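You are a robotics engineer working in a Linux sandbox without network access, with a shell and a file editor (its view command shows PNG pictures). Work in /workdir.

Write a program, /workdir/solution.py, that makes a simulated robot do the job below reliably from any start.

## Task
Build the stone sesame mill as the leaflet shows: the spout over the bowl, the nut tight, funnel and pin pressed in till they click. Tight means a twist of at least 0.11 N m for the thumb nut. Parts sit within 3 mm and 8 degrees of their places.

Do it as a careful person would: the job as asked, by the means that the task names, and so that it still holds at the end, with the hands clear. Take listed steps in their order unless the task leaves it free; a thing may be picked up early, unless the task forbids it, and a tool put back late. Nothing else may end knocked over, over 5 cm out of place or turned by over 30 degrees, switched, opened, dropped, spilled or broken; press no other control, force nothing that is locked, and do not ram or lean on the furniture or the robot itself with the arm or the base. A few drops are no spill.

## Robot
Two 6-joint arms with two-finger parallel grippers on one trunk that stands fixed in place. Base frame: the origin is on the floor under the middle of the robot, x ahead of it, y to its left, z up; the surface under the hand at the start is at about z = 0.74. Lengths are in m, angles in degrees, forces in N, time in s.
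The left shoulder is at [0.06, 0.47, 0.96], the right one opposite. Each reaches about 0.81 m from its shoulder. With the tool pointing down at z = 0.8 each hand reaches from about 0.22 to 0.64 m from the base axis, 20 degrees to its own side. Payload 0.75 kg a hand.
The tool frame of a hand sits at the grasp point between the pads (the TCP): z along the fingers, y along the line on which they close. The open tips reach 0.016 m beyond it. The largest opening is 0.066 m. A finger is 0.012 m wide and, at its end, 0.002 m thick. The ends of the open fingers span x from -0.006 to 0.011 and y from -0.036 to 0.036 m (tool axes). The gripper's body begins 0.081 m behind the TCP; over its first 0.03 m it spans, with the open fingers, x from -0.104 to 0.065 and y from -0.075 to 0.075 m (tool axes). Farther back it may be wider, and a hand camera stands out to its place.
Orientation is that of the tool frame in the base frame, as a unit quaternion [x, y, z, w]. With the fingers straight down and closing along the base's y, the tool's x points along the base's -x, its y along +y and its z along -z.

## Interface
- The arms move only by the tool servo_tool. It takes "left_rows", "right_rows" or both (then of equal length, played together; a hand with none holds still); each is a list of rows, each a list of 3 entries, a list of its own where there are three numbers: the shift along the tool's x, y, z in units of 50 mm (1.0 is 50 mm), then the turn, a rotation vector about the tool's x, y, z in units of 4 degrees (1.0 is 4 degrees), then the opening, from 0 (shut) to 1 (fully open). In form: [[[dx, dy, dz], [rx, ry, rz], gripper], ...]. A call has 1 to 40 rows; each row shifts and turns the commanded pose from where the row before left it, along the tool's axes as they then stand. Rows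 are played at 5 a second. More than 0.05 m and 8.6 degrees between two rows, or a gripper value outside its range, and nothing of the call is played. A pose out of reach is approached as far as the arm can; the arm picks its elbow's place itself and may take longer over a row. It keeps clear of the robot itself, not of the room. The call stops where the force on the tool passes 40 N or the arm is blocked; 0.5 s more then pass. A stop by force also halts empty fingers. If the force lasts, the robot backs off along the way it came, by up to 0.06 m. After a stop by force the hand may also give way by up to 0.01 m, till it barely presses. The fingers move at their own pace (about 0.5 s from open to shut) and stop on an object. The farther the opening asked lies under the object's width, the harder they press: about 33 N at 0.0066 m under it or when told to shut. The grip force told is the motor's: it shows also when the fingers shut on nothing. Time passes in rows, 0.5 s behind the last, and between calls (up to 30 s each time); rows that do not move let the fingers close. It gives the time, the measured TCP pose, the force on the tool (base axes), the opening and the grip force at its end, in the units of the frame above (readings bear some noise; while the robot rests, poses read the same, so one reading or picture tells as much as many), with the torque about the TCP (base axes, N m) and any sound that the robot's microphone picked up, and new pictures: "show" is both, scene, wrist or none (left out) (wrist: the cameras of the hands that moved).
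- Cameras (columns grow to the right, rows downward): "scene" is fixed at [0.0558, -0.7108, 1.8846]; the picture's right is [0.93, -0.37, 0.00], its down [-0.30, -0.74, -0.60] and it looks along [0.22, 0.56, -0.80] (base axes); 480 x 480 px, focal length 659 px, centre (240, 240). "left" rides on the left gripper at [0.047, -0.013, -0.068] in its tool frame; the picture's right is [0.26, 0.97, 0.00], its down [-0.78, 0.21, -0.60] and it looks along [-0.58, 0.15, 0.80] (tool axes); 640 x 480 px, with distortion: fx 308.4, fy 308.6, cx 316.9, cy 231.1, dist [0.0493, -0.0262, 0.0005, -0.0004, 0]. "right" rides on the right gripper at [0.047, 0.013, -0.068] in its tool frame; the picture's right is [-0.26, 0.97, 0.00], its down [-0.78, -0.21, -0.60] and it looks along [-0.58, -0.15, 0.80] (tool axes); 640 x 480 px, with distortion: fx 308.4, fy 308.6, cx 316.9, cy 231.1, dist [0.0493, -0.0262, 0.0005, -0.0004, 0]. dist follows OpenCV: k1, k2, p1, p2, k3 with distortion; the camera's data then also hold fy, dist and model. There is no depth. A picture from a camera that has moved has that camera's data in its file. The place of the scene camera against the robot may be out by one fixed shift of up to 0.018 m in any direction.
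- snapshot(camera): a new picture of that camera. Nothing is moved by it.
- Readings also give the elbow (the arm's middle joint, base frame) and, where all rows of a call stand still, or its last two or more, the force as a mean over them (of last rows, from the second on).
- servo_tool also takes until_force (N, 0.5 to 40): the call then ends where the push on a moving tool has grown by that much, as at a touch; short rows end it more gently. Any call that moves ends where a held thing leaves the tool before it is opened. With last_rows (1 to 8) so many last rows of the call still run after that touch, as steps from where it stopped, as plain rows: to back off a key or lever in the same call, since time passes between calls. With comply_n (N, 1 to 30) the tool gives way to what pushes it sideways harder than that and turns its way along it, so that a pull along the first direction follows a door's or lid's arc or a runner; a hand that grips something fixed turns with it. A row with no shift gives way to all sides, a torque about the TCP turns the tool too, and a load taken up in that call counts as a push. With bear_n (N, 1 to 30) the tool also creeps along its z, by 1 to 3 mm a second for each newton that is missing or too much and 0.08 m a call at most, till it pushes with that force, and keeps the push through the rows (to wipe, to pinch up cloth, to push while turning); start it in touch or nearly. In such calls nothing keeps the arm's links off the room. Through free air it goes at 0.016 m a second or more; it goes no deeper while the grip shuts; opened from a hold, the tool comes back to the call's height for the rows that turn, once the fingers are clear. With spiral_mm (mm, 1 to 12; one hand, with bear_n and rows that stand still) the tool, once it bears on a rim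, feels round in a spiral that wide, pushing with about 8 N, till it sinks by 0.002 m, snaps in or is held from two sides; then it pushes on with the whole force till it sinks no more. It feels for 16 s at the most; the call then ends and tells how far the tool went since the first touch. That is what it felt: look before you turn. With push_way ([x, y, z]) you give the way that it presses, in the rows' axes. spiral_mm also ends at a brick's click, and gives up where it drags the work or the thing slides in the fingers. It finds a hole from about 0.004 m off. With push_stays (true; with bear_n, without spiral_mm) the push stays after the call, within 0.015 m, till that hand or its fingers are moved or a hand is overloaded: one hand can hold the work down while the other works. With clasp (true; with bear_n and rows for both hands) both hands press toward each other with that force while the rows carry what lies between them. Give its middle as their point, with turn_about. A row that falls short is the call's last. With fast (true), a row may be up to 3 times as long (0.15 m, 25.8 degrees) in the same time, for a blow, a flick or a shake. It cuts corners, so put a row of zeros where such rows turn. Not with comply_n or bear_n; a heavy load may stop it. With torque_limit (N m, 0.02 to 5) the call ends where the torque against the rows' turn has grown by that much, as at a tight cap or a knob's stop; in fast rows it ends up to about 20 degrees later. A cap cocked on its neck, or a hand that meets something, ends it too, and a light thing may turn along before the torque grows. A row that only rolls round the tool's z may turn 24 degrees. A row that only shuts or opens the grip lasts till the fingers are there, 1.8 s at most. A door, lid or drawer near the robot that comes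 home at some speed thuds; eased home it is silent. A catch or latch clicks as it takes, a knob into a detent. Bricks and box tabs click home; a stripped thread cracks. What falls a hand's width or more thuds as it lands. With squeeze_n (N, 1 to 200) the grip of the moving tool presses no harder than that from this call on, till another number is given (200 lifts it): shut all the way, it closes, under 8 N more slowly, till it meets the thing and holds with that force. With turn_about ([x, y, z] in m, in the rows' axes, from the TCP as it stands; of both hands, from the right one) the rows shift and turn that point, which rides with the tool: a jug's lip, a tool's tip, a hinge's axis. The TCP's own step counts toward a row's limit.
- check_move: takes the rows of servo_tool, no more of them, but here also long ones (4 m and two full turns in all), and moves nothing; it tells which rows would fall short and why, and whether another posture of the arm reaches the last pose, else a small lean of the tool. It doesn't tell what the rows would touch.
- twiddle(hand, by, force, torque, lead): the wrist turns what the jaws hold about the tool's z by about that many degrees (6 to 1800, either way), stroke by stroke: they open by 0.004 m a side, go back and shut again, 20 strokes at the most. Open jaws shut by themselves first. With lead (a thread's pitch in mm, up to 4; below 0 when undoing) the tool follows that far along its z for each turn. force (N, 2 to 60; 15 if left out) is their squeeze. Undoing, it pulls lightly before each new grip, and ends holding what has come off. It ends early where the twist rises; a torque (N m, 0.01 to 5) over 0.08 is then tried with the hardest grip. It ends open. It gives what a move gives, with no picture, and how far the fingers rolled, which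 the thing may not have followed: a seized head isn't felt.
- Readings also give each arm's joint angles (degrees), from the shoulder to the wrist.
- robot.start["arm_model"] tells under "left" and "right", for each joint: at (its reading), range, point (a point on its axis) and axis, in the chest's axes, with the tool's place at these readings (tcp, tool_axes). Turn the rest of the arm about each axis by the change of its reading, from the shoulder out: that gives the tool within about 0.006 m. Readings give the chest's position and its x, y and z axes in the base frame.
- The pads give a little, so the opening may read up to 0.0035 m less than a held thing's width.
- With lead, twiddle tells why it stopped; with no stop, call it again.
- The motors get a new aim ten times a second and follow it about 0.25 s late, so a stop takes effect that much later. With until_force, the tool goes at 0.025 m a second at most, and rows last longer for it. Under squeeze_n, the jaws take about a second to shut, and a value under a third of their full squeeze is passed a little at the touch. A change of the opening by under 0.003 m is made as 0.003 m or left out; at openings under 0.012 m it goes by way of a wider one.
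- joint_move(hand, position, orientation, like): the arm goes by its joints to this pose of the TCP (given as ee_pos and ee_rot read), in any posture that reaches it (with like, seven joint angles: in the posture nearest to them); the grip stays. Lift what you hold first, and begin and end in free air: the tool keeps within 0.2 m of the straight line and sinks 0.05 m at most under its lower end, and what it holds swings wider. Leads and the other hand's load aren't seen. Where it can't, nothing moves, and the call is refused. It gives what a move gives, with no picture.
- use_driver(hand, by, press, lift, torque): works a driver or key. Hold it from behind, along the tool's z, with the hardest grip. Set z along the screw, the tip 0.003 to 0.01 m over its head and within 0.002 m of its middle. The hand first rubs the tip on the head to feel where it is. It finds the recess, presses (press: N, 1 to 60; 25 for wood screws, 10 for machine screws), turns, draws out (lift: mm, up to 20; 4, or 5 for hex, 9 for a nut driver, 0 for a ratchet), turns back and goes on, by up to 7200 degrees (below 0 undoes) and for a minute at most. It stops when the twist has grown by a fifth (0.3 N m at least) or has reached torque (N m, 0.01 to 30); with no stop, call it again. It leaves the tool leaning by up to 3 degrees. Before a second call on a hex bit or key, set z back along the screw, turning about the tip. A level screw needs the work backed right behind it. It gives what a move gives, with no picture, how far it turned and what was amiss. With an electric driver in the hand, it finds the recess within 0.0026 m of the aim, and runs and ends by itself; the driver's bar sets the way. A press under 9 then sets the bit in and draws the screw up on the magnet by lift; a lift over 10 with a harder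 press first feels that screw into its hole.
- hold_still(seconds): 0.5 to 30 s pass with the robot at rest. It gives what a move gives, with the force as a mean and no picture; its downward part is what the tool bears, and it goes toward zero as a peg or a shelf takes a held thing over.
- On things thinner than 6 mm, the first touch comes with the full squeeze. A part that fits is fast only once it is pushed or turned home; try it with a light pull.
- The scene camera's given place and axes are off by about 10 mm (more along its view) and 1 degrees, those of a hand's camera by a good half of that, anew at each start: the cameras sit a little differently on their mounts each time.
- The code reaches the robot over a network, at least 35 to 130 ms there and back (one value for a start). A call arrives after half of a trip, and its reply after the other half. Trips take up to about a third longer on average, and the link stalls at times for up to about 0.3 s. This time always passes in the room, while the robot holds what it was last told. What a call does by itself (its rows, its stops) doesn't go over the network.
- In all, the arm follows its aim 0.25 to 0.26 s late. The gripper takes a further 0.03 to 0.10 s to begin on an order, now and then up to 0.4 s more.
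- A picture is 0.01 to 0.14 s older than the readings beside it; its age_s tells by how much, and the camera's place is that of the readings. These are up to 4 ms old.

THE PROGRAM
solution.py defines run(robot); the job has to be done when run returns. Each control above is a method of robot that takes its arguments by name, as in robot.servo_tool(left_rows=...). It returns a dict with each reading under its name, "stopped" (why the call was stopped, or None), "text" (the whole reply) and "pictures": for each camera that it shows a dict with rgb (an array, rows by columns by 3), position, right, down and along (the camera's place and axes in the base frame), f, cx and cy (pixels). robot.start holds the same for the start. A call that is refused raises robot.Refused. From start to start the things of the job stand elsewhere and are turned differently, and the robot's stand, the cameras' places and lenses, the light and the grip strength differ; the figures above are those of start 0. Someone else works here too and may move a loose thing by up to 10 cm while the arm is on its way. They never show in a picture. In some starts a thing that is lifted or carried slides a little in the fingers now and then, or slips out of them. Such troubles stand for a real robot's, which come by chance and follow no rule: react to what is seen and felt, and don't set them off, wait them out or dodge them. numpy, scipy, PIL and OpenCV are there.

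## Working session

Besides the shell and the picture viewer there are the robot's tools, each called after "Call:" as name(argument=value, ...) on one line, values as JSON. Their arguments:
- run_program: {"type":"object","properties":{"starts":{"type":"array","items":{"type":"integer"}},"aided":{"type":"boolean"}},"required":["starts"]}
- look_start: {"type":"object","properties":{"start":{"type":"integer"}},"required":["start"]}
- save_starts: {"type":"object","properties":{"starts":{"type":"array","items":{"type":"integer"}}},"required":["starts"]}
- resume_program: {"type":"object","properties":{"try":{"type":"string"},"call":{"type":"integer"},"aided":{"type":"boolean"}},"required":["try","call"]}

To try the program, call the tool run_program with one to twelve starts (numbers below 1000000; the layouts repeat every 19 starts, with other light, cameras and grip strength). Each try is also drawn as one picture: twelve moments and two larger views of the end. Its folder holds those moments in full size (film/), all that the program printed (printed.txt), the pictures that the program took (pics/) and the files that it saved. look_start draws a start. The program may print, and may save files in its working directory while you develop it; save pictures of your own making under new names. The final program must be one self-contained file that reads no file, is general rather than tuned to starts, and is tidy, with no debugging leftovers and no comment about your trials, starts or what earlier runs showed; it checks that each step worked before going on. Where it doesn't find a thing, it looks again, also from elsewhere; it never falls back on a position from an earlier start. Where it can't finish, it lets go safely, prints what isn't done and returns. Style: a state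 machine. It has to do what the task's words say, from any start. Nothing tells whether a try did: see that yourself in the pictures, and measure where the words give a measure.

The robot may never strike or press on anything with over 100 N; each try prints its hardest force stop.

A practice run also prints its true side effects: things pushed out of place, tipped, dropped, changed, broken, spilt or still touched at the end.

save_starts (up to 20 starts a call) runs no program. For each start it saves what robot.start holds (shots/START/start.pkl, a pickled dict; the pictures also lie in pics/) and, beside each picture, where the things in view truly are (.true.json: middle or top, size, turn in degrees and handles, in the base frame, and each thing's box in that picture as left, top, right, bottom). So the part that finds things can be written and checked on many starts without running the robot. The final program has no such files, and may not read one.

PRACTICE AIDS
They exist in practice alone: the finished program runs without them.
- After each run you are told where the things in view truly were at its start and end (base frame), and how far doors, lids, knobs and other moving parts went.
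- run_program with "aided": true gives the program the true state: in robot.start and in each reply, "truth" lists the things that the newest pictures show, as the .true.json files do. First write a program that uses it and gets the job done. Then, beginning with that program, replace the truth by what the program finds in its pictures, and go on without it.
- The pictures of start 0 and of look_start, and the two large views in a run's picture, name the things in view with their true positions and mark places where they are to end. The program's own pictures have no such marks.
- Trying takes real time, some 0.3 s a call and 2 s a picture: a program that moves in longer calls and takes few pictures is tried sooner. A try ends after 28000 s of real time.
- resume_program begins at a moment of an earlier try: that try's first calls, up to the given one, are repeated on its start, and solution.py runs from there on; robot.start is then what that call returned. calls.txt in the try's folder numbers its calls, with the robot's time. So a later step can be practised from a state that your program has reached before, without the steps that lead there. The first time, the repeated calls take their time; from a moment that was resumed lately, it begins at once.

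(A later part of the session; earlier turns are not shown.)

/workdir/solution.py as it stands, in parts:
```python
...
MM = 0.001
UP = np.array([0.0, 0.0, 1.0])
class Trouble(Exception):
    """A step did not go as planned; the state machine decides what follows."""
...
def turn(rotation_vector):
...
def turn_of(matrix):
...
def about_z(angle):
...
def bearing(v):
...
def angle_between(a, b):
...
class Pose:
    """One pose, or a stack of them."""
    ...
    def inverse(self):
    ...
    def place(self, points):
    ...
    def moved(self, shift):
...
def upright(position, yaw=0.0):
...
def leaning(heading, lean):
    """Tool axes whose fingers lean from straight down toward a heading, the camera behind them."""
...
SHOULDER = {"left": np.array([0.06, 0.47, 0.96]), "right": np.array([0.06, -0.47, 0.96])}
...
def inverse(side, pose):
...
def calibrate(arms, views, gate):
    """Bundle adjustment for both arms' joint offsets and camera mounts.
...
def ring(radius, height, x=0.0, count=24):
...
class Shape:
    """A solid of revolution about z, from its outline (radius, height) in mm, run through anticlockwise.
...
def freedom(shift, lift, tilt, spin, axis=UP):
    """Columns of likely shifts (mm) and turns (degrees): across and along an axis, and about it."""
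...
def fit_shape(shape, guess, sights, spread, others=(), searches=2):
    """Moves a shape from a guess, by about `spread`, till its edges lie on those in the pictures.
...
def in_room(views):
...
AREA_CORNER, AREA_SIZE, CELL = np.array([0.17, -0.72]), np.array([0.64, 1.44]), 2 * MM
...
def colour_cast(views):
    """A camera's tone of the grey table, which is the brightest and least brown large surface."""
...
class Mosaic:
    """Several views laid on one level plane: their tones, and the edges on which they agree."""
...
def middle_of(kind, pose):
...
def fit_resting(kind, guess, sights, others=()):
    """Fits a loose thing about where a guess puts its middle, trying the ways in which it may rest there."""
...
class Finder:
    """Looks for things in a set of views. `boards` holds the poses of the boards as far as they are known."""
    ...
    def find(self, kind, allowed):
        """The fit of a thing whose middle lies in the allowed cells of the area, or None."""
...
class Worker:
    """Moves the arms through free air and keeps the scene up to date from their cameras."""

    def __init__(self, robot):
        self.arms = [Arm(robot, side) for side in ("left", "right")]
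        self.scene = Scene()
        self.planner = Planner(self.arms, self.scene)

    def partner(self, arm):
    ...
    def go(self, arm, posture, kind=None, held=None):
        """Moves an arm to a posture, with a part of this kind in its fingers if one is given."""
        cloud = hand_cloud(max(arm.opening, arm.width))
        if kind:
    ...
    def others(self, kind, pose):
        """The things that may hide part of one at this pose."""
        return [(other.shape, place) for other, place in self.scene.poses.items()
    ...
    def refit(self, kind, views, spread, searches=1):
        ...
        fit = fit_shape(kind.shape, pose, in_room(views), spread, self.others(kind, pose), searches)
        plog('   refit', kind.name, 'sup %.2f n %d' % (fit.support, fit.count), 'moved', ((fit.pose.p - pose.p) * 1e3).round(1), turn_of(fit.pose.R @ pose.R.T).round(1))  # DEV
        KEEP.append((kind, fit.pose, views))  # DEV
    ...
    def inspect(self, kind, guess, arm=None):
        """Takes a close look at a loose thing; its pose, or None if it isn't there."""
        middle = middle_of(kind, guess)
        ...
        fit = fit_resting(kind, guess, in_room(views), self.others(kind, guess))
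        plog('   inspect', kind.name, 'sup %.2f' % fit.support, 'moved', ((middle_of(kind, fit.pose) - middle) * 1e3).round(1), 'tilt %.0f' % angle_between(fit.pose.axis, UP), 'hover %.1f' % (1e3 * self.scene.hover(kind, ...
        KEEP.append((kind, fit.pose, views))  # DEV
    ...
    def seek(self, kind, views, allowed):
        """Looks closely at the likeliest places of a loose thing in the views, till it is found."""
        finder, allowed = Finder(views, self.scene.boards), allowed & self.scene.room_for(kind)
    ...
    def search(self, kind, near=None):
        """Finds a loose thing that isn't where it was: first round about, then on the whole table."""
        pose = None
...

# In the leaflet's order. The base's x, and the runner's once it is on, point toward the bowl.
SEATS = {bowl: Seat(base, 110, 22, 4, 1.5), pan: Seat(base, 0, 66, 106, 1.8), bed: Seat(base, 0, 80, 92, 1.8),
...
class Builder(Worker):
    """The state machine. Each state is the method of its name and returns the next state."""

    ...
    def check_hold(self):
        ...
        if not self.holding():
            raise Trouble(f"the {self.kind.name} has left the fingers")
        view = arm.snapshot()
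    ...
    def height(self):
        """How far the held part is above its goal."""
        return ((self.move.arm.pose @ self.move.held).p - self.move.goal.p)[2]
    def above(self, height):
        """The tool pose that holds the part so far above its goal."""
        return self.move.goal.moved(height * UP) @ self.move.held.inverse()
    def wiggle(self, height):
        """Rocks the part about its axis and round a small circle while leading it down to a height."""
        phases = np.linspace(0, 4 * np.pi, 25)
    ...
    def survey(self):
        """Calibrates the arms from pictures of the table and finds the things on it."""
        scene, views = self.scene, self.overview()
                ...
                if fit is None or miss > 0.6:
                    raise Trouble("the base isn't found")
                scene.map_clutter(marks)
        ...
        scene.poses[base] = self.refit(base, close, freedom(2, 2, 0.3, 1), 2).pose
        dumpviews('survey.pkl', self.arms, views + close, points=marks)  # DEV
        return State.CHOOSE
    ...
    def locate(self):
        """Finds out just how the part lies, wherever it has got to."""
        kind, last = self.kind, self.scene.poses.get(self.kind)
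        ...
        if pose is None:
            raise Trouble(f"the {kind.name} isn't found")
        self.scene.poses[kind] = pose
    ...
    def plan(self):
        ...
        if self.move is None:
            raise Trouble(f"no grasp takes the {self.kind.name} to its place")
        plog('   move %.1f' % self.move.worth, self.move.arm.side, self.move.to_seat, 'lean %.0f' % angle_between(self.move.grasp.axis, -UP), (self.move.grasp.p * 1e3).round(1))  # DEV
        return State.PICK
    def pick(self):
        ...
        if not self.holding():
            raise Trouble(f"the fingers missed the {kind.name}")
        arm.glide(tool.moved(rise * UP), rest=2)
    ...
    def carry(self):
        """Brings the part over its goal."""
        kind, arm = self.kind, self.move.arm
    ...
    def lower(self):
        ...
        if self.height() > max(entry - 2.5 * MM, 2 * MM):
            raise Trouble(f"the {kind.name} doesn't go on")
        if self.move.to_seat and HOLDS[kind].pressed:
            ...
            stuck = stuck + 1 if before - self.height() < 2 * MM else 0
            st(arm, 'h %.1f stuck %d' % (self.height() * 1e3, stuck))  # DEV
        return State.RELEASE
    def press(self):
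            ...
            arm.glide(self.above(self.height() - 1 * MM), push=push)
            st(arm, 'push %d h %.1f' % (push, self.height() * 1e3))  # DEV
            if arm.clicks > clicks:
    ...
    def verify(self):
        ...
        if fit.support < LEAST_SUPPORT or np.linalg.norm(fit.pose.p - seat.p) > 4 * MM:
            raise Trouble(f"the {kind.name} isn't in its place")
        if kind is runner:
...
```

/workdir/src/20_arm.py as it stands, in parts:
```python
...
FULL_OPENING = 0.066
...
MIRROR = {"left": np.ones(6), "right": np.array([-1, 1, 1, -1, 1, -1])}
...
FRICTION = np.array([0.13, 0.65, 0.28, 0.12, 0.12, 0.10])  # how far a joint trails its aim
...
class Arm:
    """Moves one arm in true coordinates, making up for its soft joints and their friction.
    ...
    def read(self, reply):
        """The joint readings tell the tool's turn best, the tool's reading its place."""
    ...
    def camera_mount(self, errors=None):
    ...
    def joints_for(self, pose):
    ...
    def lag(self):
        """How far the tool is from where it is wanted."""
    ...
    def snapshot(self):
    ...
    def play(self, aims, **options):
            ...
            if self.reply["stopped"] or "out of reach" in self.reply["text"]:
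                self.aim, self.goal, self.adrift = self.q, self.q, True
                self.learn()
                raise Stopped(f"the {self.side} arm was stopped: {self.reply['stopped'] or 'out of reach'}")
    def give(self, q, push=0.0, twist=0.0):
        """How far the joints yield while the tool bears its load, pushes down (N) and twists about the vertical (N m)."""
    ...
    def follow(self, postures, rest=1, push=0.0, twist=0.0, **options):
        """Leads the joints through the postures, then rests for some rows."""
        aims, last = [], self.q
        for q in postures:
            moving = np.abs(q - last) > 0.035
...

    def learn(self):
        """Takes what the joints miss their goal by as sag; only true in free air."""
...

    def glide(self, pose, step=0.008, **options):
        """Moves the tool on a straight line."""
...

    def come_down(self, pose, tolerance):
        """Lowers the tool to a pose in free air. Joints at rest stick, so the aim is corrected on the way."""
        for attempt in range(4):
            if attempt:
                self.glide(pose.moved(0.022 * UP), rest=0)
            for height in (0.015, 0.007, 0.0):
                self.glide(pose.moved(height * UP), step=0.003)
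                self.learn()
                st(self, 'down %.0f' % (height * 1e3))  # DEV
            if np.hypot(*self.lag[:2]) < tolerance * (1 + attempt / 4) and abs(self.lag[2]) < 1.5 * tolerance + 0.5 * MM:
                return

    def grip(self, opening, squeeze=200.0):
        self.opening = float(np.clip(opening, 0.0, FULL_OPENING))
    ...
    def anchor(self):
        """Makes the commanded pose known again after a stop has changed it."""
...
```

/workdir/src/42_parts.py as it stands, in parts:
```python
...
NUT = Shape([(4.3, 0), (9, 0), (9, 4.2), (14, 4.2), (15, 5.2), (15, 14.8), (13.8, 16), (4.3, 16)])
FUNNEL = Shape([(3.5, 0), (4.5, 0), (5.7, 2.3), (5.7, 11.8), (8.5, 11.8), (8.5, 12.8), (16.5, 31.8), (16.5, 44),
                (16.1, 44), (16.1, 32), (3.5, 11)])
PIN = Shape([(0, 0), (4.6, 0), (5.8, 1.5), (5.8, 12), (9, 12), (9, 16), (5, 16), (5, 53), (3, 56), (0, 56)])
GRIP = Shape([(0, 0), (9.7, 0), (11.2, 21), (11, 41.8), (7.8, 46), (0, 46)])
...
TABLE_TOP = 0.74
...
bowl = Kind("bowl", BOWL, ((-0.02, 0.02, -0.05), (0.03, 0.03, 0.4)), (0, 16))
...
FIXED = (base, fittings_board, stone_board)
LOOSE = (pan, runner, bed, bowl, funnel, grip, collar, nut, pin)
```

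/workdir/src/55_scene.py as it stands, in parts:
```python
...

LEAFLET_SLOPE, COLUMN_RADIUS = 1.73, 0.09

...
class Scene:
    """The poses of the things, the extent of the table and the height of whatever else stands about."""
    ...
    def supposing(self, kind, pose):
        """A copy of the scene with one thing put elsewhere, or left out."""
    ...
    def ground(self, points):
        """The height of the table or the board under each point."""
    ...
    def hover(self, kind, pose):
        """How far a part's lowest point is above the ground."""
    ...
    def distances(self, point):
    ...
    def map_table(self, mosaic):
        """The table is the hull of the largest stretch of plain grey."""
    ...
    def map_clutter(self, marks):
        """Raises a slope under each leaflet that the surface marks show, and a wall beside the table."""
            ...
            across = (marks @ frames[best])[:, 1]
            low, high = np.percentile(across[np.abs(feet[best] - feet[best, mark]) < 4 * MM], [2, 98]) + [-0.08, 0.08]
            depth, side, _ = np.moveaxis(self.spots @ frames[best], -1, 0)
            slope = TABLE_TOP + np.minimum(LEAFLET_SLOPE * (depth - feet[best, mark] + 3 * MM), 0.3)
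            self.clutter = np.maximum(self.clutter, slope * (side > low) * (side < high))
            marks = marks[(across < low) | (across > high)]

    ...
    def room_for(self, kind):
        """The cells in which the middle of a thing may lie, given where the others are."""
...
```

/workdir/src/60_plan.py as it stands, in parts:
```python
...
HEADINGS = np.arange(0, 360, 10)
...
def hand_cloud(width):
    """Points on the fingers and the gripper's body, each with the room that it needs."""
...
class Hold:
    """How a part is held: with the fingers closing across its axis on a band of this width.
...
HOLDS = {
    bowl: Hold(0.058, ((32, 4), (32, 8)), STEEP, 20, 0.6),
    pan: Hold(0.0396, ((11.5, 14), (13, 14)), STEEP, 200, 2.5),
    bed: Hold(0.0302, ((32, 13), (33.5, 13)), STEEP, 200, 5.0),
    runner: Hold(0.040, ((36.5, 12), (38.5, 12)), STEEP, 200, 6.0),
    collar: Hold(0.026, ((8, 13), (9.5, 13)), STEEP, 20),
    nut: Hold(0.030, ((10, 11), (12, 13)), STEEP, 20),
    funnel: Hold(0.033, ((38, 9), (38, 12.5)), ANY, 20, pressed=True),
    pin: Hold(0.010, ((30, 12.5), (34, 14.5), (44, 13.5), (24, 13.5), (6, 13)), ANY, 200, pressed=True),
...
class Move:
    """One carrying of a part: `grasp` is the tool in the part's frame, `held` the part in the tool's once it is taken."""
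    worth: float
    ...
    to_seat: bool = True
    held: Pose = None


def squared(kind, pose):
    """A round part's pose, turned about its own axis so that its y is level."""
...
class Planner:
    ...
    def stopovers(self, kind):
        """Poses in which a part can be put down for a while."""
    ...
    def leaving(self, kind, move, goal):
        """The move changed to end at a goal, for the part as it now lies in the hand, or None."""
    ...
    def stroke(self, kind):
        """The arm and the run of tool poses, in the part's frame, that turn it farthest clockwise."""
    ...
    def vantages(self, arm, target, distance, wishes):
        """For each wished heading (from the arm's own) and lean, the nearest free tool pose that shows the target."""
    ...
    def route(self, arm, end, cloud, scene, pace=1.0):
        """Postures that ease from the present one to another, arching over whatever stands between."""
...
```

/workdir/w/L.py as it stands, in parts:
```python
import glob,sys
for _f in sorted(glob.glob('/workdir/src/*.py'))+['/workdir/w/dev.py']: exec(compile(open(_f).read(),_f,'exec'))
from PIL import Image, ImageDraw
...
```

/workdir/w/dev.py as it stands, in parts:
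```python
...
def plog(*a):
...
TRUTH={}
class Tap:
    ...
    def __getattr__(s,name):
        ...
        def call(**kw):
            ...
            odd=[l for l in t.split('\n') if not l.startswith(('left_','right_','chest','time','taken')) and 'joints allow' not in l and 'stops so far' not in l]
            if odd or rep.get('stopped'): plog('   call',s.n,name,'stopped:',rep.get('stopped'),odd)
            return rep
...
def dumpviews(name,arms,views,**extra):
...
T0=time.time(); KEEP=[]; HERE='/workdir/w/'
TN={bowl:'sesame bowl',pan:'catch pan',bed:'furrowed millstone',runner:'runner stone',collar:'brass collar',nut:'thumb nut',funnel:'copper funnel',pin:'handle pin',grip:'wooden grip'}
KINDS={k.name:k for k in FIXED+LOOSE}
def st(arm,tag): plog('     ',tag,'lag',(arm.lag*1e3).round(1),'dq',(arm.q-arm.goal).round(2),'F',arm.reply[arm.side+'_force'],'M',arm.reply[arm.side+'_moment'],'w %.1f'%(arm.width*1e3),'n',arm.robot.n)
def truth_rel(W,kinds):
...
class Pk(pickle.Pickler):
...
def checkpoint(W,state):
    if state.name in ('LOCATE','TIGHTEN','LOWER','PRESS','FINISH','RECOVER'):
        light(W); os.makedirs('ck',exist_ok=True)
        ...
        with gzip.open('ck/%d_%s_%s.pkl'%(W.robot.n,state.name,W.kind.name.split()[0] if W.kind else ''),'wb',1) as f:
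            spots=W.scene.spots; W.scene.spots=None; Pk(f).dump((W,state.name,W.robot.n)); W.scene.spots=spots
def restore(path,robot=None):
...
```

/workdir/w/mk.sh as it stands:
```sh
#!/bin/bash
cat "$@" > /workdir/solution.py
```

```bash
cd /workdir && python - <<'EOF'
p='src/20_arm.py'; s=open(p).read()
s=s.replace("        aims, last = [], self.q\n","        aims, last = [], self.goal\n")
old=s[s.index("    def learn(self):"):s.index("    def glide(self")]
s=s.replace(old,'''    def learn(self, share=0.8):
        """Takes a share of what the joints miss their goal by as sag; only true in free air."""
        self.sag += share * (self.aim - self.q - self.way * FRICTION - self.give(self.goal) - self.sag)

''')
s=s.replace("self.adrift = self.q, self.q, True\n                self.learn()","self.adrift = self.q, self.q, True\n                self.learn(1.0)")
old=s[s.index("    def come_down(self"):s.index("    def grip(self")]
s=s.replace(old,'''    def come_down(self, pose, tolerance):
        """Lowers the tool to a pose in free air. Joints at rest stick, so the aim is corrected on the way."""
        for attempt in range(4):
            if attempt:
                self.glide(pose.moved(0.026 * UP), rest=0)
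            for height in (0.014, 0.0):
                self.glide(pose.moved(height * UP), step=0.004)
                self.learn(0.55)
                st(self, 'down %.0f' % (height * 1e3))  # DEV
            if np.hypot(*self.lag[:2]) < tolerance * (1 + attempt / 4) and abs(self.lag[2]) < (1.5 + attempt / 2) * MM:
                return

''')
open(p,'w').write(s)

p='src/42_parts.py'; s=open(p).read()
old=s[s.index("FUNNEL = Shape("):s.index("PIN = Shape(")]
s=s.replace(old,'''FUNNEL = Shape([(0, 0), (4.4, 0), (5.65, 2.5), (5.65, 11.8), (8.7, 11.8), (8.7, 13.4), (16.55, 31.4), (16.7, 43.7), (0, 43.7)],
               [(ring(15.6, 43.7), UP)])
''')
open(p,'w').write(s)

p='src/55_scene.py'; s=open(p).read()
s=s.replace("LEAFLET_SLOPE, COLUMN_RADIUS = 1.73, 0.09","LEAFLET_SLOPE, LEAFLET_WIDTH, COLUMN_RADIUS = 1.73, 0.43, 0.09")
s=s.replace('''            low, high = np.percentile(across[np.abs(feet[best] - feet[best, mark]) < 4 * MM], [2, 98]) + [-0.08, 0.08]
''','''            on_sheet = across[np.abs(feet[best] - feet[best, mark]) < 4 * MM]
            first, last = np.percentile(on_sheet[np.abs(on_sheet - np.median(on_sheet)) < 0.3], [2, 98])
            low, high = min(last - LEAFLET_WIDTH, first) - 0.02, max(first + LEAFLET_WIDTH, last) + 0.02
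''')
s=s.replace("            marks = marks[(across < low) | (across > high)]","            marks = marks[(across < first - 0.08) | (across > last + 0.08)]")
open(p,'w').write(s)

p='src/60_plan.py'; s=open(p).read()
s=s.replace('''    """One carrying of a part: `grasp` is the tool in the part's frame, `held` the part in the tool's once it is taken."""''','''    """One carrying of a part. `grasp` is the tool in the part's frame; `taken` and `held` are the part in the
    tool's frame, as the fingers shut on it and as it was last seen."""''')
s=s.replace("    held: Pose = None\n","    taken: Pose = None\n    held: Pose = None\n")
s=s.replace("funnel: Hold(0.033,","funnel: Hold(0.0334,")
open(p,'w').write(s)
EOF
cat > src/70_work.py <<'EOF'
# ---------------------------------------------------------------- moving about and looking

# Survey poses of the left hand: x, y, heading, lean and sideways tilt. The right hand's are their mirror images.
SURVEY = [(0.34, 0.19, -15, -20, 5), (0.37, 0.12, 65, -15, 20), (0.49, 0.07, 45, -25, 20), (0.51, 0.25, -80, -15, 0),
          (0.47, 0.52, -90, -20, -15), (0.32, 0.5, -85, -25, -10), (0.4, 0.55, -20, -25, 15), (0.36, 0.45, -10, -25, -20),
          (0.31, 0.44, 20, -15, 25)]
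SURVEY_POSTURES = [inverse("left", Pose(np.array([x, y, 1.0]), leaning(heading, lean) @ turn([tilt, 0, 0])))
                   for x, y, heading, lean, tilt in SURVEY]
# An idle hand waits here, out of the way and facing the middle of the table.
PARKED = inverse("left", Pose(np.array([0.27, 0.4, 1.04]), leaning(-58, 28)))


def convincing(kind, fit):
    """Small shapes find chance edges more easily than large ones."""
    return fit.support > (0.22 if kind.shape.radius > 0.025 else 0.33)


class Worker:
    """Moves the arms through free air and keeps the scene up to date from their cameras."""

    def __init__(self, robot):
        self.arms = [Arm(robot, side) for side in ("left", "right")]
        self.scene = Scene()
        self.planner = Planner(self.arms, self.scene)
        self.close_ups = []

    def partner(self, arm):
        return self.arms[1 - self.arms.index(arm)]

    def nearest(self, point):
        return min(self.arms, key=lambda arm: np.linalg.norm(SHOULDER[arm.side] - point))

    def go(self, arm, posture, kind=None, held=None):
        """Moves an arm to a posture, with a part of this kind in its fingers if one is given."""
        cloud = hand_cloud(max(arm.opening, arm.width))
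        if kind:
            cloud = np.vstack([cloud, np.pad(held.place(kind.shape.points), ((0, 0), (0, 1)))])
        if arm.adrift:
            arm.anchor()
        arm.follow(self.planner.route(arm, posture, cloud, self.scene.supposing(kind, None), 0.6 if kind else 1.0), rest=2)
        arm.learn()

    def park(self, arm):
        if np.abs(arm.goal - PARKED * MIRROR[arm.side]).max() > 1:
            arm.opening = FULL_OPENING
            self.go(arm, PARKED * MIRROR[arm.side])

    def travel(self, arm, posture, kind=None, held=None):
        self.park(self.partner(arm))
        self.go(arm, posture, kind, held)

    def look(self, arm, target, distance, wishes):
        views, arm.opening = [], FULL_OPENING
        for tool in self.planner.vantages(arm, target, distance, wishes):
            self.travel(arm, arm.joints_for(tool))
            views.append(arm.snapshot())
        return views

    def look_at(self, arm, kind, pose, lean):
        return self.look(arm, middle_of(kind, pose), 0.11 + 1.2 * kind.shape.radius, [(-35, lean), (35, lean)])

    def overview(self):
        views = []
        for arm, postures in zip(self.arms, (SURVEY_POSTURES, SURVEY_POSTURES[::-1])):
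            arm.opening = FULL_OPENING
            for posture in postures:
                self.travel(arm, posture * MIRROR[arm.side])
                views.append(arm.snapshot())
        return views

    def others(self, kind, pose):
        """The things that may hide part of one at this pose."""
        return [(other.shape, place) for other, place in self.scene.poses.items()
                if other is not kind and other.shape.radius and np.linalg.norm((place.p - pose.p)[:2]) < 0.15]

    def refit(self, kind, views, spread, searches=1):
        pose = self.scene.poses[kind]
        fit = fit_shape(kind.shape, pose, in_room(views), spread, self.others(kind, pose), searches)
        plog('   refit', kind.name, 'sup %.2f n %d' % (fit.support, fit.count), 'moved', ((fit.pose.p - pose.p) * 1e3).round(1), turn_of(fit.pose.R @ pose.R.T).round(1))  # DEV
        KEEP.append((kind, fit.pose, views))  # DEV
        return fit

    def inspect(self, kind, guess, arm=None):
        """Takes a close look at a loose thing; its pose, or None if it isn't there."""
        self.close_ups = self.look_at(arm or self.nearest(guess.p), kind, guess, 5)
        if not self.close_ups:
            return None
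        fit = fit_resting(kind, guess, in_room(self.close_ups), self.others(kind, guess))
        plog('   inspect', kind.name, self.close_ups[0].arm.side, 'sup %.2f' % fit.support, 'moved', ((middle_of(kind, fit.pose) - middle_of(kind, guess)) * 1e3).round(1), 'tilt %.0f' % angle_between(fit.pose.axis, UP), 'yaw %.1f' % bearing(fit.pose.R[:, 0]), 'hover %.1f' % (1e3 * self.scene.hover(kind, fit.pose)), middle_of(kind, fit.pose).round(4), TRUTH.get(TN[kind], {}).get('centre'), TRUTH.get(TN[kind], {}).get('yaw'))  # DEV
        KEEP.append((kind, fit.pose, self.close_ups))  # DEV
        return squared(kind, fit.pose) if convincing(kind, fit) else None

    def seek(self, kind, views, allowed):
        """Looks closely at the likeliest places of a loose thing in the views, till it is found."""
        finder, allowed = Finder(views, self.scene.boards), allowed & self.scene.room_for(kind)
        for _ in range(3):
            fit = finder.find(kind, allowed)
            plog('   seek', kind.name, finder.log)  # DEV
            if fit is None:
                return None
            pose = self.inspect(kind, fit.pose)
            if pose is not None:
                return pose
            allowed = allowed & (self.scene.distances(middle_of(kind, fit.pose)) > 0.025)
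        return None

    def search(self, kind, near=None):
        """Finds a loose thing that isn't where it was: first round about, then on the whole table."""
        pose = None
        if near is not None:
            spot = np.r_[near[:2], TABLE_TOP]
            views = self.look(self.nearest(spot), spot, 0.26, [(-50, 0), (0, -15), (50, 0), (0, 20)])
            pose = self.seek(kind, views, self.scene.distances(spot) < 0.16) if views else None
        return pose or self.seek(kind, self.overview(), self.scene.table)


EOF
cat > src/80_build.py <<'EOF'
# ---------------------------------------------------------------- the job

@dataclass(frozen=True)
class Seat:
    """Where a part belongs: on which thing and how far along that one's x and z. From `entry` above that place
    it slides on, and its opening catches within `play` (all in mm)."""
    on: Kind
    x: float
    z: float
    entry: float
    play: float


# In the leaflet's order. The base's x, and the runner's once it is on, point toward the bowl.
SEATS = {bowl: Seat(base, 110, 22, 4, 2.5), pan: Seat(base, 0, 66, 106, 3.5), bed: Seat(base, 0, 80, 92, 3.5),
         runner: Seat(base, 0, 104, 68, 3.2), collar: Seat(runner, 0, 42, 26, 3.0), nut: Seat(runner, 0, 54, 14, 1.8),
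         funnel: Seat(runner, -36, 16.3, 12, 1.8), pin: Seat(runner, 36, 16.1, 12, 1.8), grip: Seat(pin, 0, 16, 40, 2.2)}
THREAD_PITCH = 1.25 * MM
# Where to try in turn, in units of a seat's play: along the hand camera's line of sight and across it.
PROBES = [(0, 0), (0, 0), (1, 0), (-1, 0), (0, 1), (0, -1), (2, 0), (-2, 0), (1, 1), (-1, -1), (1, -1), (-1, 1)]


class State(Enum):
    SURVEY = auto()
    FIND_MILL = auto()
    CHOOSE = auto()
    LOCATE = auto()
    PLAN = auto()
    AIM = auto()
    PICK = auto()
    CARRY = auto()
    ENTER = auto()
    LOWER = auto()
    PRESS = auto()
    RELEASE = auto()
    TIGHTEN = auto()
    VERIFY = auto()
    RECOVER = auto()
    FINISH = auto()


class Builder(Worker):
    """The state machine. Each state is the method of its name and returns the next state."""

    def __init__(self, robot):
        super().__init__(robot)
        self.robot, self.built, self.troubles, self.mill_moved = robot, [], 0, False
        self.kind = self.move = None

    def run(self, state=State.SURVEY):
        while state is not None:
            plog(state.name, self.kind.name if self.kind else '', 'n', self.robot.n, 't %.0f' % (time.time() - T0))  # DEV
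            checkpoint(self, state)  # DEV
            try:
                state = getattr(self, state.name.lower())()
            except (Trouble, self.robot.Refused) as trouble:
                plog('TROUBLE', trouble)  # DEV
                self.troubles += 1
                state = None if state is State.FINISH else State.RECOVER

    # ---- helpers

    def seat(self, kind):
        seat = SEATS[kind]
        return self.scene.poses[seat.on] @ upright([seat.x * MM, 0, seat.z * MM])

    def shift_mill(self, kind, pose):
        """Puts one piece of the mill at a pose in the scene, and with it the rest. The runner turns by itself."""
        poses, pieces = self.scene.poses, [base] + self.built
        change = pose @ poses[kind].inverse()
        for piece in pieces:
            rides = kind is base or (kind is runner and pieces.index(piece) >= pieces.index(runner))
            poses[piece] = change @ poses[piece] if rides else poses[piece].moved(pose.p - poses[kind].p if piece is not kind else 0)
        poses[kind] = pose

    def find_base(self, views):
        """Finds the base in pictures of the whole table; returns close ones of it."""
        self.scene.poses.setdefault(base, upright([0, 0, 0]))
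        fit = Finder(views, {}).find(base, self.scene.table)
        if fit is None:
            raise Trouble("the base isn't found")
        self.shift_mill(base, fit.pose)
        spindle = fit.pose.place([0, 0, 0.11])
        return [view for arm in self.arms[::-1] for view in self.look(arm, spindle, 0.19, [(-35, 15), (0, 32), (35, 15)])]

    def watch_mill(self):
        """Whether the idle hand's camera still shows the base in its place."""
        fit = self.refit(base, [self.partner(self.move.arm).snapshot()], freedom(3, 1, 0.2, 2))
        self.mill_moved = not convincing(base, fit) or np.linalg.norm(fit.pose.p - self.scene.poses[base].p) > 6 * MM
        return not self.mill_moved

    def holding(self):
        return self.move is not None and self.move.held is not None and self.move.arm.width > 4 * MM

    def check_hold(self):
        """Measures how the part lies in the fingers, where it may have slid."""
        arm, taken = self.move.arm, self.move.taken
        if not self.holding():
            raise Trouble(f"the {self.kind.name} has left the fingers")
        view = arm.snapshot()

        def fit_from(guess, slide, tip, searches):
            spread = np.diag(np.r_[np.array([slide, 0.8, slide]) * MM, np.radians([0.8, tip, 0.8])])
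            return fit_shape(self.kind.shape, guess, [(view, arm.camera_mount())], np.c_[spread, np.r_[0, 0, 0, 0.04 * guess.axis]], (), searches)

        fit, slid = fit_from(taken, 0.8, 1.5, 1), fit_from(taken, 4, 9, 2)
        plog('   in hand sup %.2f/%.2f' % (fit.support, slid.support), (taken.p * 1e3).round(1), 'moved', ((fit.pose.p - taken.p) * 1e3).round(1), turn_of(fit.pose.R @ taken.R.T).round(1), 'wide', ((slid.pose.p - taken.p) * 1e3).round(1), turn_of(slid.pose.R @ taken.R.T).round(1), 'w %.1f' % (arm.width * 1e3))  # DEV
        if slid.support > fit.support + 0.08:
            self.move.taken, fit = slid.pose, slid
        KEEP.append((self.kind, view.tool @ fit.pose, [view]))  # DEV
        self.move.held = fit.pose

    def height(self):
        """How far the held part is above its goal."""
        return ((self.move.arm.pose @ self.move.held).p - self.move.goal.p)[2]

    def above(self, height):
        """The tool pose that holds the part so far above its goal."""
        return self.move.goal.moved(height * UP) @ self.move.held.inverse()

    def wiggle(self, height):
        """Rocks the part about its axis and round a small circle while leading it down to a height."""
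        phases = np.linspace(0, 2 * np.pi, 25)
        sways = [upright(about_z(np.degrees(3 * phase)) @ [1.5 * MM * np.sin(phase / 2), 0, height], 4 * np.sin(2 * phase))
                 for phase in phases]
        self.move.arm.follow([self.move.arm.joints_for(self.move.goal @ sway @ self.move.held.inverse()) for sway in sways])

    def put_aside(self):
        """Changes the move so that it ends where the part was taken, or on free ground."""
        origin = self.scene.poses[self.kind]
        places = itertools.chain([origin] * int(self.scene.hover(self.kind, origin) < 5 * MM), self.planner.stopovers(self.kind))
        move = next(filter(None, (self.planner.leaving(self.kind, self.move, place) for place in places)), None)
        self.move = replace(move or replace(self.move, goal=origin), to_seat=False)
        return State.CARRY

    # ---- states

    def survey(self):
        """Calibrates the arms from pictures of the table and finds the things on it."""
        scene, views = self.scene, self.overview()
        calibrate(self.arms, views, 10)
        miss, _ = calibrate(self.arms, views, 0.7)
        if miss > 0.6:
            raise Trouble("the pictures don't agree with each other")
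        for arm in self.arms:
            arm.cast = colour_cast([view for view in views if view.arm is arm])
        scene.map_table(Mosaic(views, TABLE_TOP, CELL))
        close = self.find_base(views)
        _, marks = calibrate(self.arms, views + close, 0.7)
        self.shift_mill(base, self.refit(base, close, freedom(2, 2, 0.3, 1), 2).pose)
        scene.map_clutter(marks)
        dumpviews('survey.pkl', self.arms, views + close, points=marks)  # DEV
        finder = Finder(views, {})
        for kind in FIXED[1:] + LOOSE:
            finder.boards = scene.boards
            fit = finder.find(kind, scene.room_for(kind))
            plog('   find', kind.name, finder.log, TRUTH.get(TN.get(kind), {}).get('centre'))  # DEV
            if fit is not None:
                scene.poses[kind] = squared(kind, fit.pose)
        return State.CHOOSE

    def find_mill(self):
        close = self.find_base(self.overview())
        fit = self.refit(base, close, freedom(2, 1, 0.2, 1), 2)
        if not convincing(base, fit):
            raise Trouble("the base isn't found")
        self.shift_mill(base, fit.pose)
        self.mill_moved = False
        return State.CHOOSE

    def choose(self):
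        self.kind, self.move = next((kind for kind in SEATS if kind not in self.built), None), None
        return State.FINISH if self.kind is None else State.FIND_MILL if self.mill_moved else State.LOCATE

    def locate(self):
        """Finds out just how the part lies, wherever it has got to."""
        kind, last = self.kind, self.scene.poses.get(self.kind)
        pose = last and self.inspect(kind, last, self.move and self.move.arm)
        if pose is None:
            self.scene.poses.pop(kind, None)
            pose = self.search(kind, last and middle_of(kind, last))
        if pose is None:
            raise Trouble(f"the {kind.name} isn't found")
        self.scene.poses[kind] = pose
        return State.PLAN

    def plan(self):
        """Chooses arm and grasp. An arm grasps best what it has seen itself."""
        again, self.move = self.move is not None, self.planner.move(self.kind, self.seat(self.kind))
        if self.move is None:
            raise Trouble(f"no grasp takes the {self.kind.name} to its place")
        plog('   move %.1f' % self.move.worth, self.move.arm.side, self.move.to_seat, 'lean %.0f' % angle_between(self.move.grasp.axis, -UP), (self.move.grasp.p * 1e3).round(1))  # DEV
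        if self.close_ups[0].arm is not self.move.arm and not again:
            return State.LOCATE
        return State.AIM if self.move.to_seat else State.PICK

    def aim(self):
        """Measures the seat with the camera of the hand that will bring the part."""
        kind, move, carrier = self.kind, self.move, SEATS[self.kind].on
        spin = self.seat(kind).inverse() @ move.goal
        fit = self.refit(carrier, self.look_at(move.arm, carrier, self.scene.poses[carrier], 18),
                         freedom(2, 1, 0.2, 4 if carrier is runner else 1), 2)
        if not convincing(carrier, fit):
            self.mill_moved = True
            raise Trouble(f"the {carrier.name} isn't where it was")
        self.shift_mill(carrier, fit.pose)
        move.goal = self.seat(kind) @ spin
        return State.PICK

    def pick(self):
        kind, move, hold = self.kind, self.move, HOLDS[self.kind]
        arm, pose = move.arm, self.scene.poses[kind]
        rise, arm.opening = self.planner.rise(kind, pose), hold.opening
        self.travel(arm, arm.joints_for((pose @ move.grasp).moved((rise + 0.012) * UP)))
        if not self.watch_mill():
            return State.CHOOSE
        arm.glide((pose @ move.grasp).moved(0.032 * UP))
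        arm.learn(0.55)
        view = arm.snapshot()
        fit = self.refit(kind, [view], freedom(1.5, 0.7, 0.5, 1))
        if not convincing(kind, fit) or np.linalg.norm(fit.pose.p - pose.p) > 4 * MM:
            return State.LOCATE
        views = [view] + [seen for seen in self.close_ups if seen.arm is arm and np.linalg.norm(fit.pose.p - pose.p) < 2 * MM]
        tool = self.refit(kind, views, freedom(1.5, 0.7, 0.5, 2)).pose @ move.grasp
        arm.come_down(tool, 1.8 * MM)
        view = arm.snapshot()
        taken = view.tool.inverse() @ self.refit(kind, [view] + views, freedom(1.5, 0.7, 0.5, 2)).pose
        arm.grip(0.0, hold.squeeze)
        st(arm, 'shut')  # DEV
        if abs(arm.width - hold.width) > 4 * MM:
            raise Trouble(f"the fingers missed the {kind.name}")
        move.held = move.taken = taken.moved([0, -taken.place(move.grasp.p * UP)[1], 0])
        arm.load = hold.weight
        arm.glide(tool.moved(rise * UP), rest=2)
        self.check_hold()
        return State.CARRY

    def carry(self):
        """Brings the part over its goal."""
        kind, arm = self.kind, self.move.arm
        rise = self.planner.rise(kind, self.move.goal) + 0.008
        self.travel(arm, arm.joints_for(self.above(rise)), kind, self.move.held)
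        st(arm, 'over')  # DEV
        self.check_hold()
        if not self.move.to_seat:
            return State.LOWER
        return State.ENTER if self.watch_mill() else self.put_aside()

    def enter(self):
        """Feels for the seat's opening, a little to one side after another, till the part slides on."""
        kind, move, arm = self.kind, self.move, self.move.arm
        entry, play, goal = SEATS[kind].entry * MM, SEATS[kind].play * MM, move.goal
        sight = about_z(bearing(goal.p - (arm.pose @ arm.camera_mount()).p))
        for along, across in PROBES:
            move.goal = goal.moved(sight @ [along * play, across * play, 0])
            arm.come_down(self.above(entry + 5 * MM), 0.7 * play)
            arm.glide(self.above(max(entry - 8 * MM, -3 * MM)), step=0.003, push=1.5)
            st(arm, 'probe %d %d h %.1f' % (along, across, self.height() * 1e3))  # DEV
            if self.height() < max(entry - 3.8 * MM, 1.5 * MM):
                return State.RELEASE if kind is nut else State.PRESS if HOLDS[kind].pressed else State.LOWER
            if HOLDS[kind].pressed and along == 0: truth_rel(self, [kind])  # DEV
            arm.glide(self.above(entry + 0.03))
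            self.check_hold()
        move.goal = goal
        raise Trouble(f"the {kind.name} doesn't go on")

    def lower(self):
        """Leads the part down till it rests, rocking it where it catches."""
        arm, stuck = self.move.arm, 0
        while self.height() > 1 * MM and stuck < 3:
            before = self.height()
            if stuck and self.move.to_seat:
                self.wiggle(max(before - 0.016, -0.008))
            else:
                arm.glide(self.above(max(before - 0.022, -0.005)), step=0.004)
            stuck = stuck + 1 if before - self.height() < 2 * MM else 0
            st(arm, 'h %.1f stuck %d' % (self.height() * 1e3, stuck))  # DEV
        return State.RELEASE

    def press(self):
        arm, clicks = self.move.arm, self.move.arm.clicks
        for push in (4, 7, 10, 14, 18, 22, 26, 30):
            arm.glide(self.above(self.height() - 1 * MM), push=push)
            st(arm, 'push %d h %.1f' % (push, self.height() * 1e3))  # DEV
            if arm.clicks > clicks:
                break
        truth_rel(self, [self.kind])  # DEV
        return State.RELEASE

    def release(self):
        kind, move, arm = self.kind, self.move, self.move.arm
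        arm.load = 0.0
        arm.glide(self.above(self.height()))
        st(arm, 'eased')  # DEV
        clear = self.above(self.planner.rise(kind, move.goal))
        self.scene.poses[kind] = (self.seat(kind) if move.to_seat else move.goal).moved(max(self.height(), 0) * UP)
        move.held = None
        arm.grip(HOLDS[kind].opening)
        st(arm, 'open')  # DEV
        arm.glide(clear, rest=0)
        return State.CHOOSE if not move.to_seat else State.TIGHTEN if kind is nut else State.VERIFY

    def tighten(self):
        """Runs the nut down stroke by stroke till the twist stops the hand."""
        seat, plan = self.seat(nut), self.planner.stroke(nut)
        if plan is None:
            raise Trouble("no hand can turn the nut")
        arm, run = plan
        self.move.arm, arm.opening = arm, HOLDS[nut].opening
        self.travel(arm, arm.joints_for((self.scene.poses[nut] @ run[0]).moved(0.04 * UP)))
        self.scene.poses[nut] = self.refit(nut, [arm.snapshot()], freedom(1, 1.5, 0.1, 0.1)).pose
        arm.come_down(self.scene.poses[nut] @ run[0], 1.8 * MM)
        plog('   stroke', arm.side, len(run.p))  # DEV
        squeeze = 8
        for number in range(60):
            pose = self.scene.poses[nut]
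            seen = self.refit(nut, [arm.snapshot()], freedom(0.3, 1.2, 0.1, 0.1)).pose
            pose = pose.moved(0.4 * (seen.p - pose.p) * UP)
            postures = list(arm.joints_for(pose @ run))
            plog('   stroke', number, 'h %.2f' % ((pose.p - seat.p)[2] * 1e3), TRUTH.get('thumb nut', {}).get('centre'), TRUTH.get('thumb nut', {}).get('yaw'))  # DEV
            arm.grip(0.0, squeeze)
            try:
                arm.follow(postures, push=1.5, torque_limit=0.15)
                st(arm, 'turned')  # DEV
            except Stopped:
                st(arm, 'stopped')  # DEV
                self.scene.poses[nut] = pose
                dev_overtighten(self, arm, run, pose)  # DEV
                arm.grip(HOLDS[nut].opening)
                arm.glide(arm.pose.moved(0.04 * UP))
                return State.VERIFY
            arm.grip(HOLDS[nut].opening)
            self.scene.poses[nut] = pose.moved(-THREAD_PITCH * (len(postures) - 1) / len(HEADINGS) * UP)
            squeeze += 2 * ((pose.p - seat.p)[2] < -0.5 * MM)
            arm.follow(postures[::-1])
            arm.learn(0.4)
        raise Trouble("the nut doesn't come tight")

    def verify(self):
        kind, seat = self.kind, self.seat(self.kind)
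        self.scene.poses[kind] = seat
        views = self.look_at(self.move.arm, kind, seat, 25)
        fit = self.refit(kind, views, freedom(1.5, 3, 1.5, 3), 2)
        truth_rel(self, [kind, runner] if kind in (nut, funnel, pin, grip) else [kind])  # DEV
        if not convincing(kind, fit) or np.linalg.norm(fit.pose.p - seat.p) > 4 * MM:
            raise Trouble(f"the {kind.name} isn't in its place")
        if kind is runner:
            self.scene.poses[kind] = seat @ upright([0, 0, 0], bearing(seat.R.T @ fit.pose.R[:, 0]))
        self.built.append(kind)
        return State.CHOOSE

    def recover(self):
        return None

    def finish(self):
        for arm in self.arms:
            self.park(arm)
        truth_rel(self, list(SEATS))  # DEV
EOF
cat > w/e6.py <<'EOF'
def dev_overtighten(W,arm,run,pose):
    plog('   ',arm.reply['text'][:600].replace('\n',' / '))
    W.robot.snapshot(camera=arm.side); plog('   ',TRUTH.get('thumb nut'))
run=devrun
EOF
python - <<'EOF'
p='/workdir/w/dev.py'; s=open(p).read()
s=s.replace("spots=W.scene.spots; W.scene.spots=None; Pk(f).dump((W,state.name,W.robot.n)); W.scene.spots=spots","spots=W.scene.spots; W.scene.spots=None; Pk(f).dump((W,state.name,W.robot.n)); W.scene.spots=spots")
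s=s.replace("('LOCATE','TIGHTEN','LOWER','PRESS','FINISH','RECOVER')","('CHOOSE','TIGHTEN','ENTER','PRESS','FINISH','RECOVER','PLAN')")
s=s.replace("plog('   call',s.n,name,'stopped:',rep.get('stopped'),odd)","plog('   call',s.n,name,odd or rep.get('stopped'))")
open(p,'w').write(s)
EOF
w/mk.sh src/*.py w/dev.py w/e6.py && python -c "
import solution"
```

```text
(no output)
```

Call:
run_program(starts=[9,3,8,1], aided=true)

```text
start 9: the program ran to its end; ended at 285 s after 144 calls; force stops 0; side effects: none; picture: runs/020_start9/film.png
truly, at the start (base frame, m): mill base middle [0.453, 0.017, 0.826], turned -83.0 degrees; sesame bowl middle [0.292, -0.456, 0.757], turned -136.0 degrees; catch pan middle [0.347, 0.329, 0.756], turned -93.0 degrees; furrowed millstone middle [0.542, 0.427, 0.766], turned 142.0 degrees; runner stone middle [0.472, 0.249, 0.769], turned -93.0 degrees; brass collar middle [0.35, -0.351, 0.754], turned 80.0 degrees; wooden grip middle [0.399, -0.327, 0.771], turned 13.0 degrees; thumb nut middle [0.296, -0.355, 0.756], turned 123.0 degrees; copper funnel middle [0.517, -0.158, 0.76], turned -93.0 degrees; handle pin middle [0.389, -0.247, 0.756], turned 90.0 degrees; millstone board middle [0.399, 0.315, 0.744], turned -93.0 degrees; mill fittings board middle [0.405, -0.265, 0.751], turned -90.0 degrees
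truly, at the end (base frame, m): mill base middle [0.453, 0.017, 0.826], turned -83.0 degrees; sesame bowl middle [0.463, -0.056, 0.781], turned 123.0 degrees; catch pan middle [0.451, 0.038, 0.814], turned -84.0 degrees; furrowed millstone middle [0.545, 0.418, 0.765], turned 142.0 degrees; runner stone middle [0.472, 0.249, 0.769], turned -93.0 degrees; brass collar middle [0.35, -0.351, 0.754], turned 80.0 degrees; wooden grip middle [0.399, -0.327, 0.771], turned 13.0 degrees; thumb nut middle [0.296, -0.355, 0.756], turned 123.0 degrees; copper funnel middle [0.517, -0.158, 0.76], turned -93.0 degrees; handle pin middle [0.389, -0.247, 0.756], turned 90.0 degrees; millstone board middle [0.399, 0.315, 0.744], turned -93.0 degrees; mill fittings board middle [0.405, -0.265, 0.751], turned -90.0 degrees

start 3: the program ran to its end; ended at 1579 s after 603 calls; force stops 0; side effects: none; picture: runs/020_start3/film.png
truly, at the start (base frame, m): mill base middle [0.42, 0.008, 0.826], turned -89.0 degrees; sesame bowl middle [0.26, 0.041, 0.757], turned -34.0 degrees; catch pan middle [0.325, 0.344, 0.756], turned -91.0 degrees; furrowed millstone middle [0.533, 0.381, 0.764], turned -166.0 degrees; runner stone middle [0.491, 0.231, 0.769], turned 93.0 degrees; brass collar middle [0.484, -0.178, 0.754], turned 14.0 degrees; wooden grip middle [0.454, -0.367, 0.771], turned 6.0 degrees; thumb nut middle [0.272, -0.042, 0.748], turned 12.0 degrees; copper funnel middle [0.27, -0.095, 0.752], turned 47.0 degrees; handle pin middle [0.379, -0.287, 0.756], turned -44.0 degrees; mill fittings board middle [0.405, -0.265, 0.751], turned -90.0 degrees; millstone board middle [0.376, 0.332, 0.744], turned -91.0 degrees; sesame mill leaflet middle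 [0.693, 0.034, 0.873], turned -96.0 degrees
truly, at the end (base frame, m): mill base middle [0.42, 0.008, 0.826], turned -89.0 degrees; sesame bowl middle [0.422, -0.067, 0.779], turned 62.0 degrees; catch pan middle [0.42, 0.029, 0.814], turned -90.0 degrees; furrowed millstone middle [0.42, 0.044, 0.838], turned 91.0 degrees; runner stone middle [0.42, 0.044, 0.865], turned 93.0 degrees; brass collar middle [0.42, 0.044, 0.892], turned -27.0 degrees; wooden grip middle [0.454, -0.367, 0.771], turned 6.0 degrees; thumb nut middle [0.42, 0.043, 0.907], turned -11.0 degrees; copper funnel middle [0.27, -0.096, 0.752], turned 47.0 degrees; handle pin middle [0.376, -0.29, 0.756], turned -120.0 degrees; sesame mill leaflet middle [0.693, 0.034, 0.873], turned -96.0 degrees; millstone board middle [0.376, 0.332, 0.744], turned -91.0 degrees; mill fittings board middle [0.405, -0.265, 0.751], turned -90.0 degrees

start 8: the program ran to its end; ended at 161 s after 70 calls; force stops 0; side effects: mill bowl is still touched; picture: runs/020_start8/film.png
truly, at the start (base frame, m): mill base middle [0.462, -0.03, 0.826], turned 167.0 degrees; sesame bowl middle [0.346, -0.261, 0.765], turned -137.0 degrees; catch pan middle [0.376, 0.28, 0.756], turned -82.0 degrees; runner stone middle [0.513, 0.226, 0.769], turned -82.0 degrees; brass collar middle [0.53, -0.257, 0.754], turned 71.0 degrees; wooden grip middle [0.507, -0.384, 0.771], turned 80.0 degrees; thumb nut middle [0.38, -0.353, 0.756], turned -74.0 degrees; copper funnel middle [0.344, -0.424, 0.76], turned -30.0 degrees; handle pin middle [0.46, -0.366, 0.756], turned 11.0 degrees; millstone board middle [0.429, 0.277, 0.744], turned -82.0 degrees; mill fittings board middle [0.456, -0.319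, 0.751], turned -83.0 degrees
truly, at the end (base frame, m): mill base middle [0.462, -0.03, 0.826], turned 167.0 degrees; sesame bowl middle [0.345, -0.261, 0.765], turned -137.0 degrees; catch pan middle [0.376, 0.28, 0.756], turned -82.0 degrees; furrowed millstone middle [0.53, 0.411, 0.766], turned -68.0 degrees; runner stone middle [0.513, 0.226, 0.769], turned -82.0 degrees; brass collar middle [0.53, -0.257, 0.754], turned 71.0 degrees; wooden grip middle [0.507, -0.384, 0.771], turned 80.0 degrees; thumb nut middle [0.38, -0.353, 0.756], turned -74.0 degrees; copper funnel middle [0.344, -0.424, 0.76], turned -30.0 degrees; handle pin middle [0.46, -0.366, 0.756], turned 11.0 degrees; mill fittings board middle [0.456, -0.319, 0.751], turned -83.0 degrees; millstone board middle [0.429, 0.277, 0.744], turned -82.0 degrees

start 1: the program ran to its end; ended at 1525 s after 602 calls; force stops 0; side effects: none; picture: runs/020_start1/film.png
truly, at the start (base frame, m): mill base middle [0.512, -0.094, 0.826], turned -96.0 degrees; sesame bowl middle [0.583, -0.271, 0.765], turned 120.0 degrees; catch pan middle [0.413, 0.204, 0.756], turned 107.0 degrees; furrowed millstone middle [0.615, 0.358, 0.765], turned -82.0 degrees; runner stone middle [0.566, 0.158, 0.769], turned -86.0 degrees; brass collar middle [0.521, -0.591, 0.746], turned -111.0 degrees; wooden grip middle [0.489, -0.429, 0.771], turned 10.0 degrees; thumb nut middle [0.399, -0.543, 0.748], turned 174.0 degrees; copper funnel middle [0.499, -0.276, 0.76], turned 89.0 degrees; handle pin middle [0.535, -0.377, 0.776], turned -90.0 degrees; millstone board middle [0.486, 0.214, 0.744], turned -86.0 degrees; mill fittings board middle [0.505, -0.365, 0.751], turned -90.0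 degrees
truly, at the end (base frame, m): mill base middle [0.512, -0.094, 0.826], turned -96.0 degrees; sesame bowl middle [0.502, -0.169, 0.779], turned -106.0 degrees; catch pan middle [0.514, -0.073, 0.814], turned -95.0 degrees; furrowed millstone middle [0.516, -0.059, 0.838], turned 176.0 degrees; runner stone middle [0.516, -0.059, 0.865], turned -92.0 degrees; brass collar middle [0.515, -0.059, 0.892], turned 20.0 degrees; wooden grip middle [0.489, -0.429, 0.771], turned 10.0 degrees; thumb nut middle [0.516, -0.059, 0.907], turned 133.0 degrees; copper funnel middle [0.499, -0.277, 0.76], turned 89.0 degrees; handle pin middle [0.535, -0.377, 0.776], turned -90.0 degrees; millstone board middle [0.486, 0.214, 0.744], turned -86.0 degrees; sesame mill leaflet middle [0.832, -0.118, 0.873], turned -85.0 degrees; mill fittings board middle [0.505, -0.365, 0.751], turned -90.0 degrees
```

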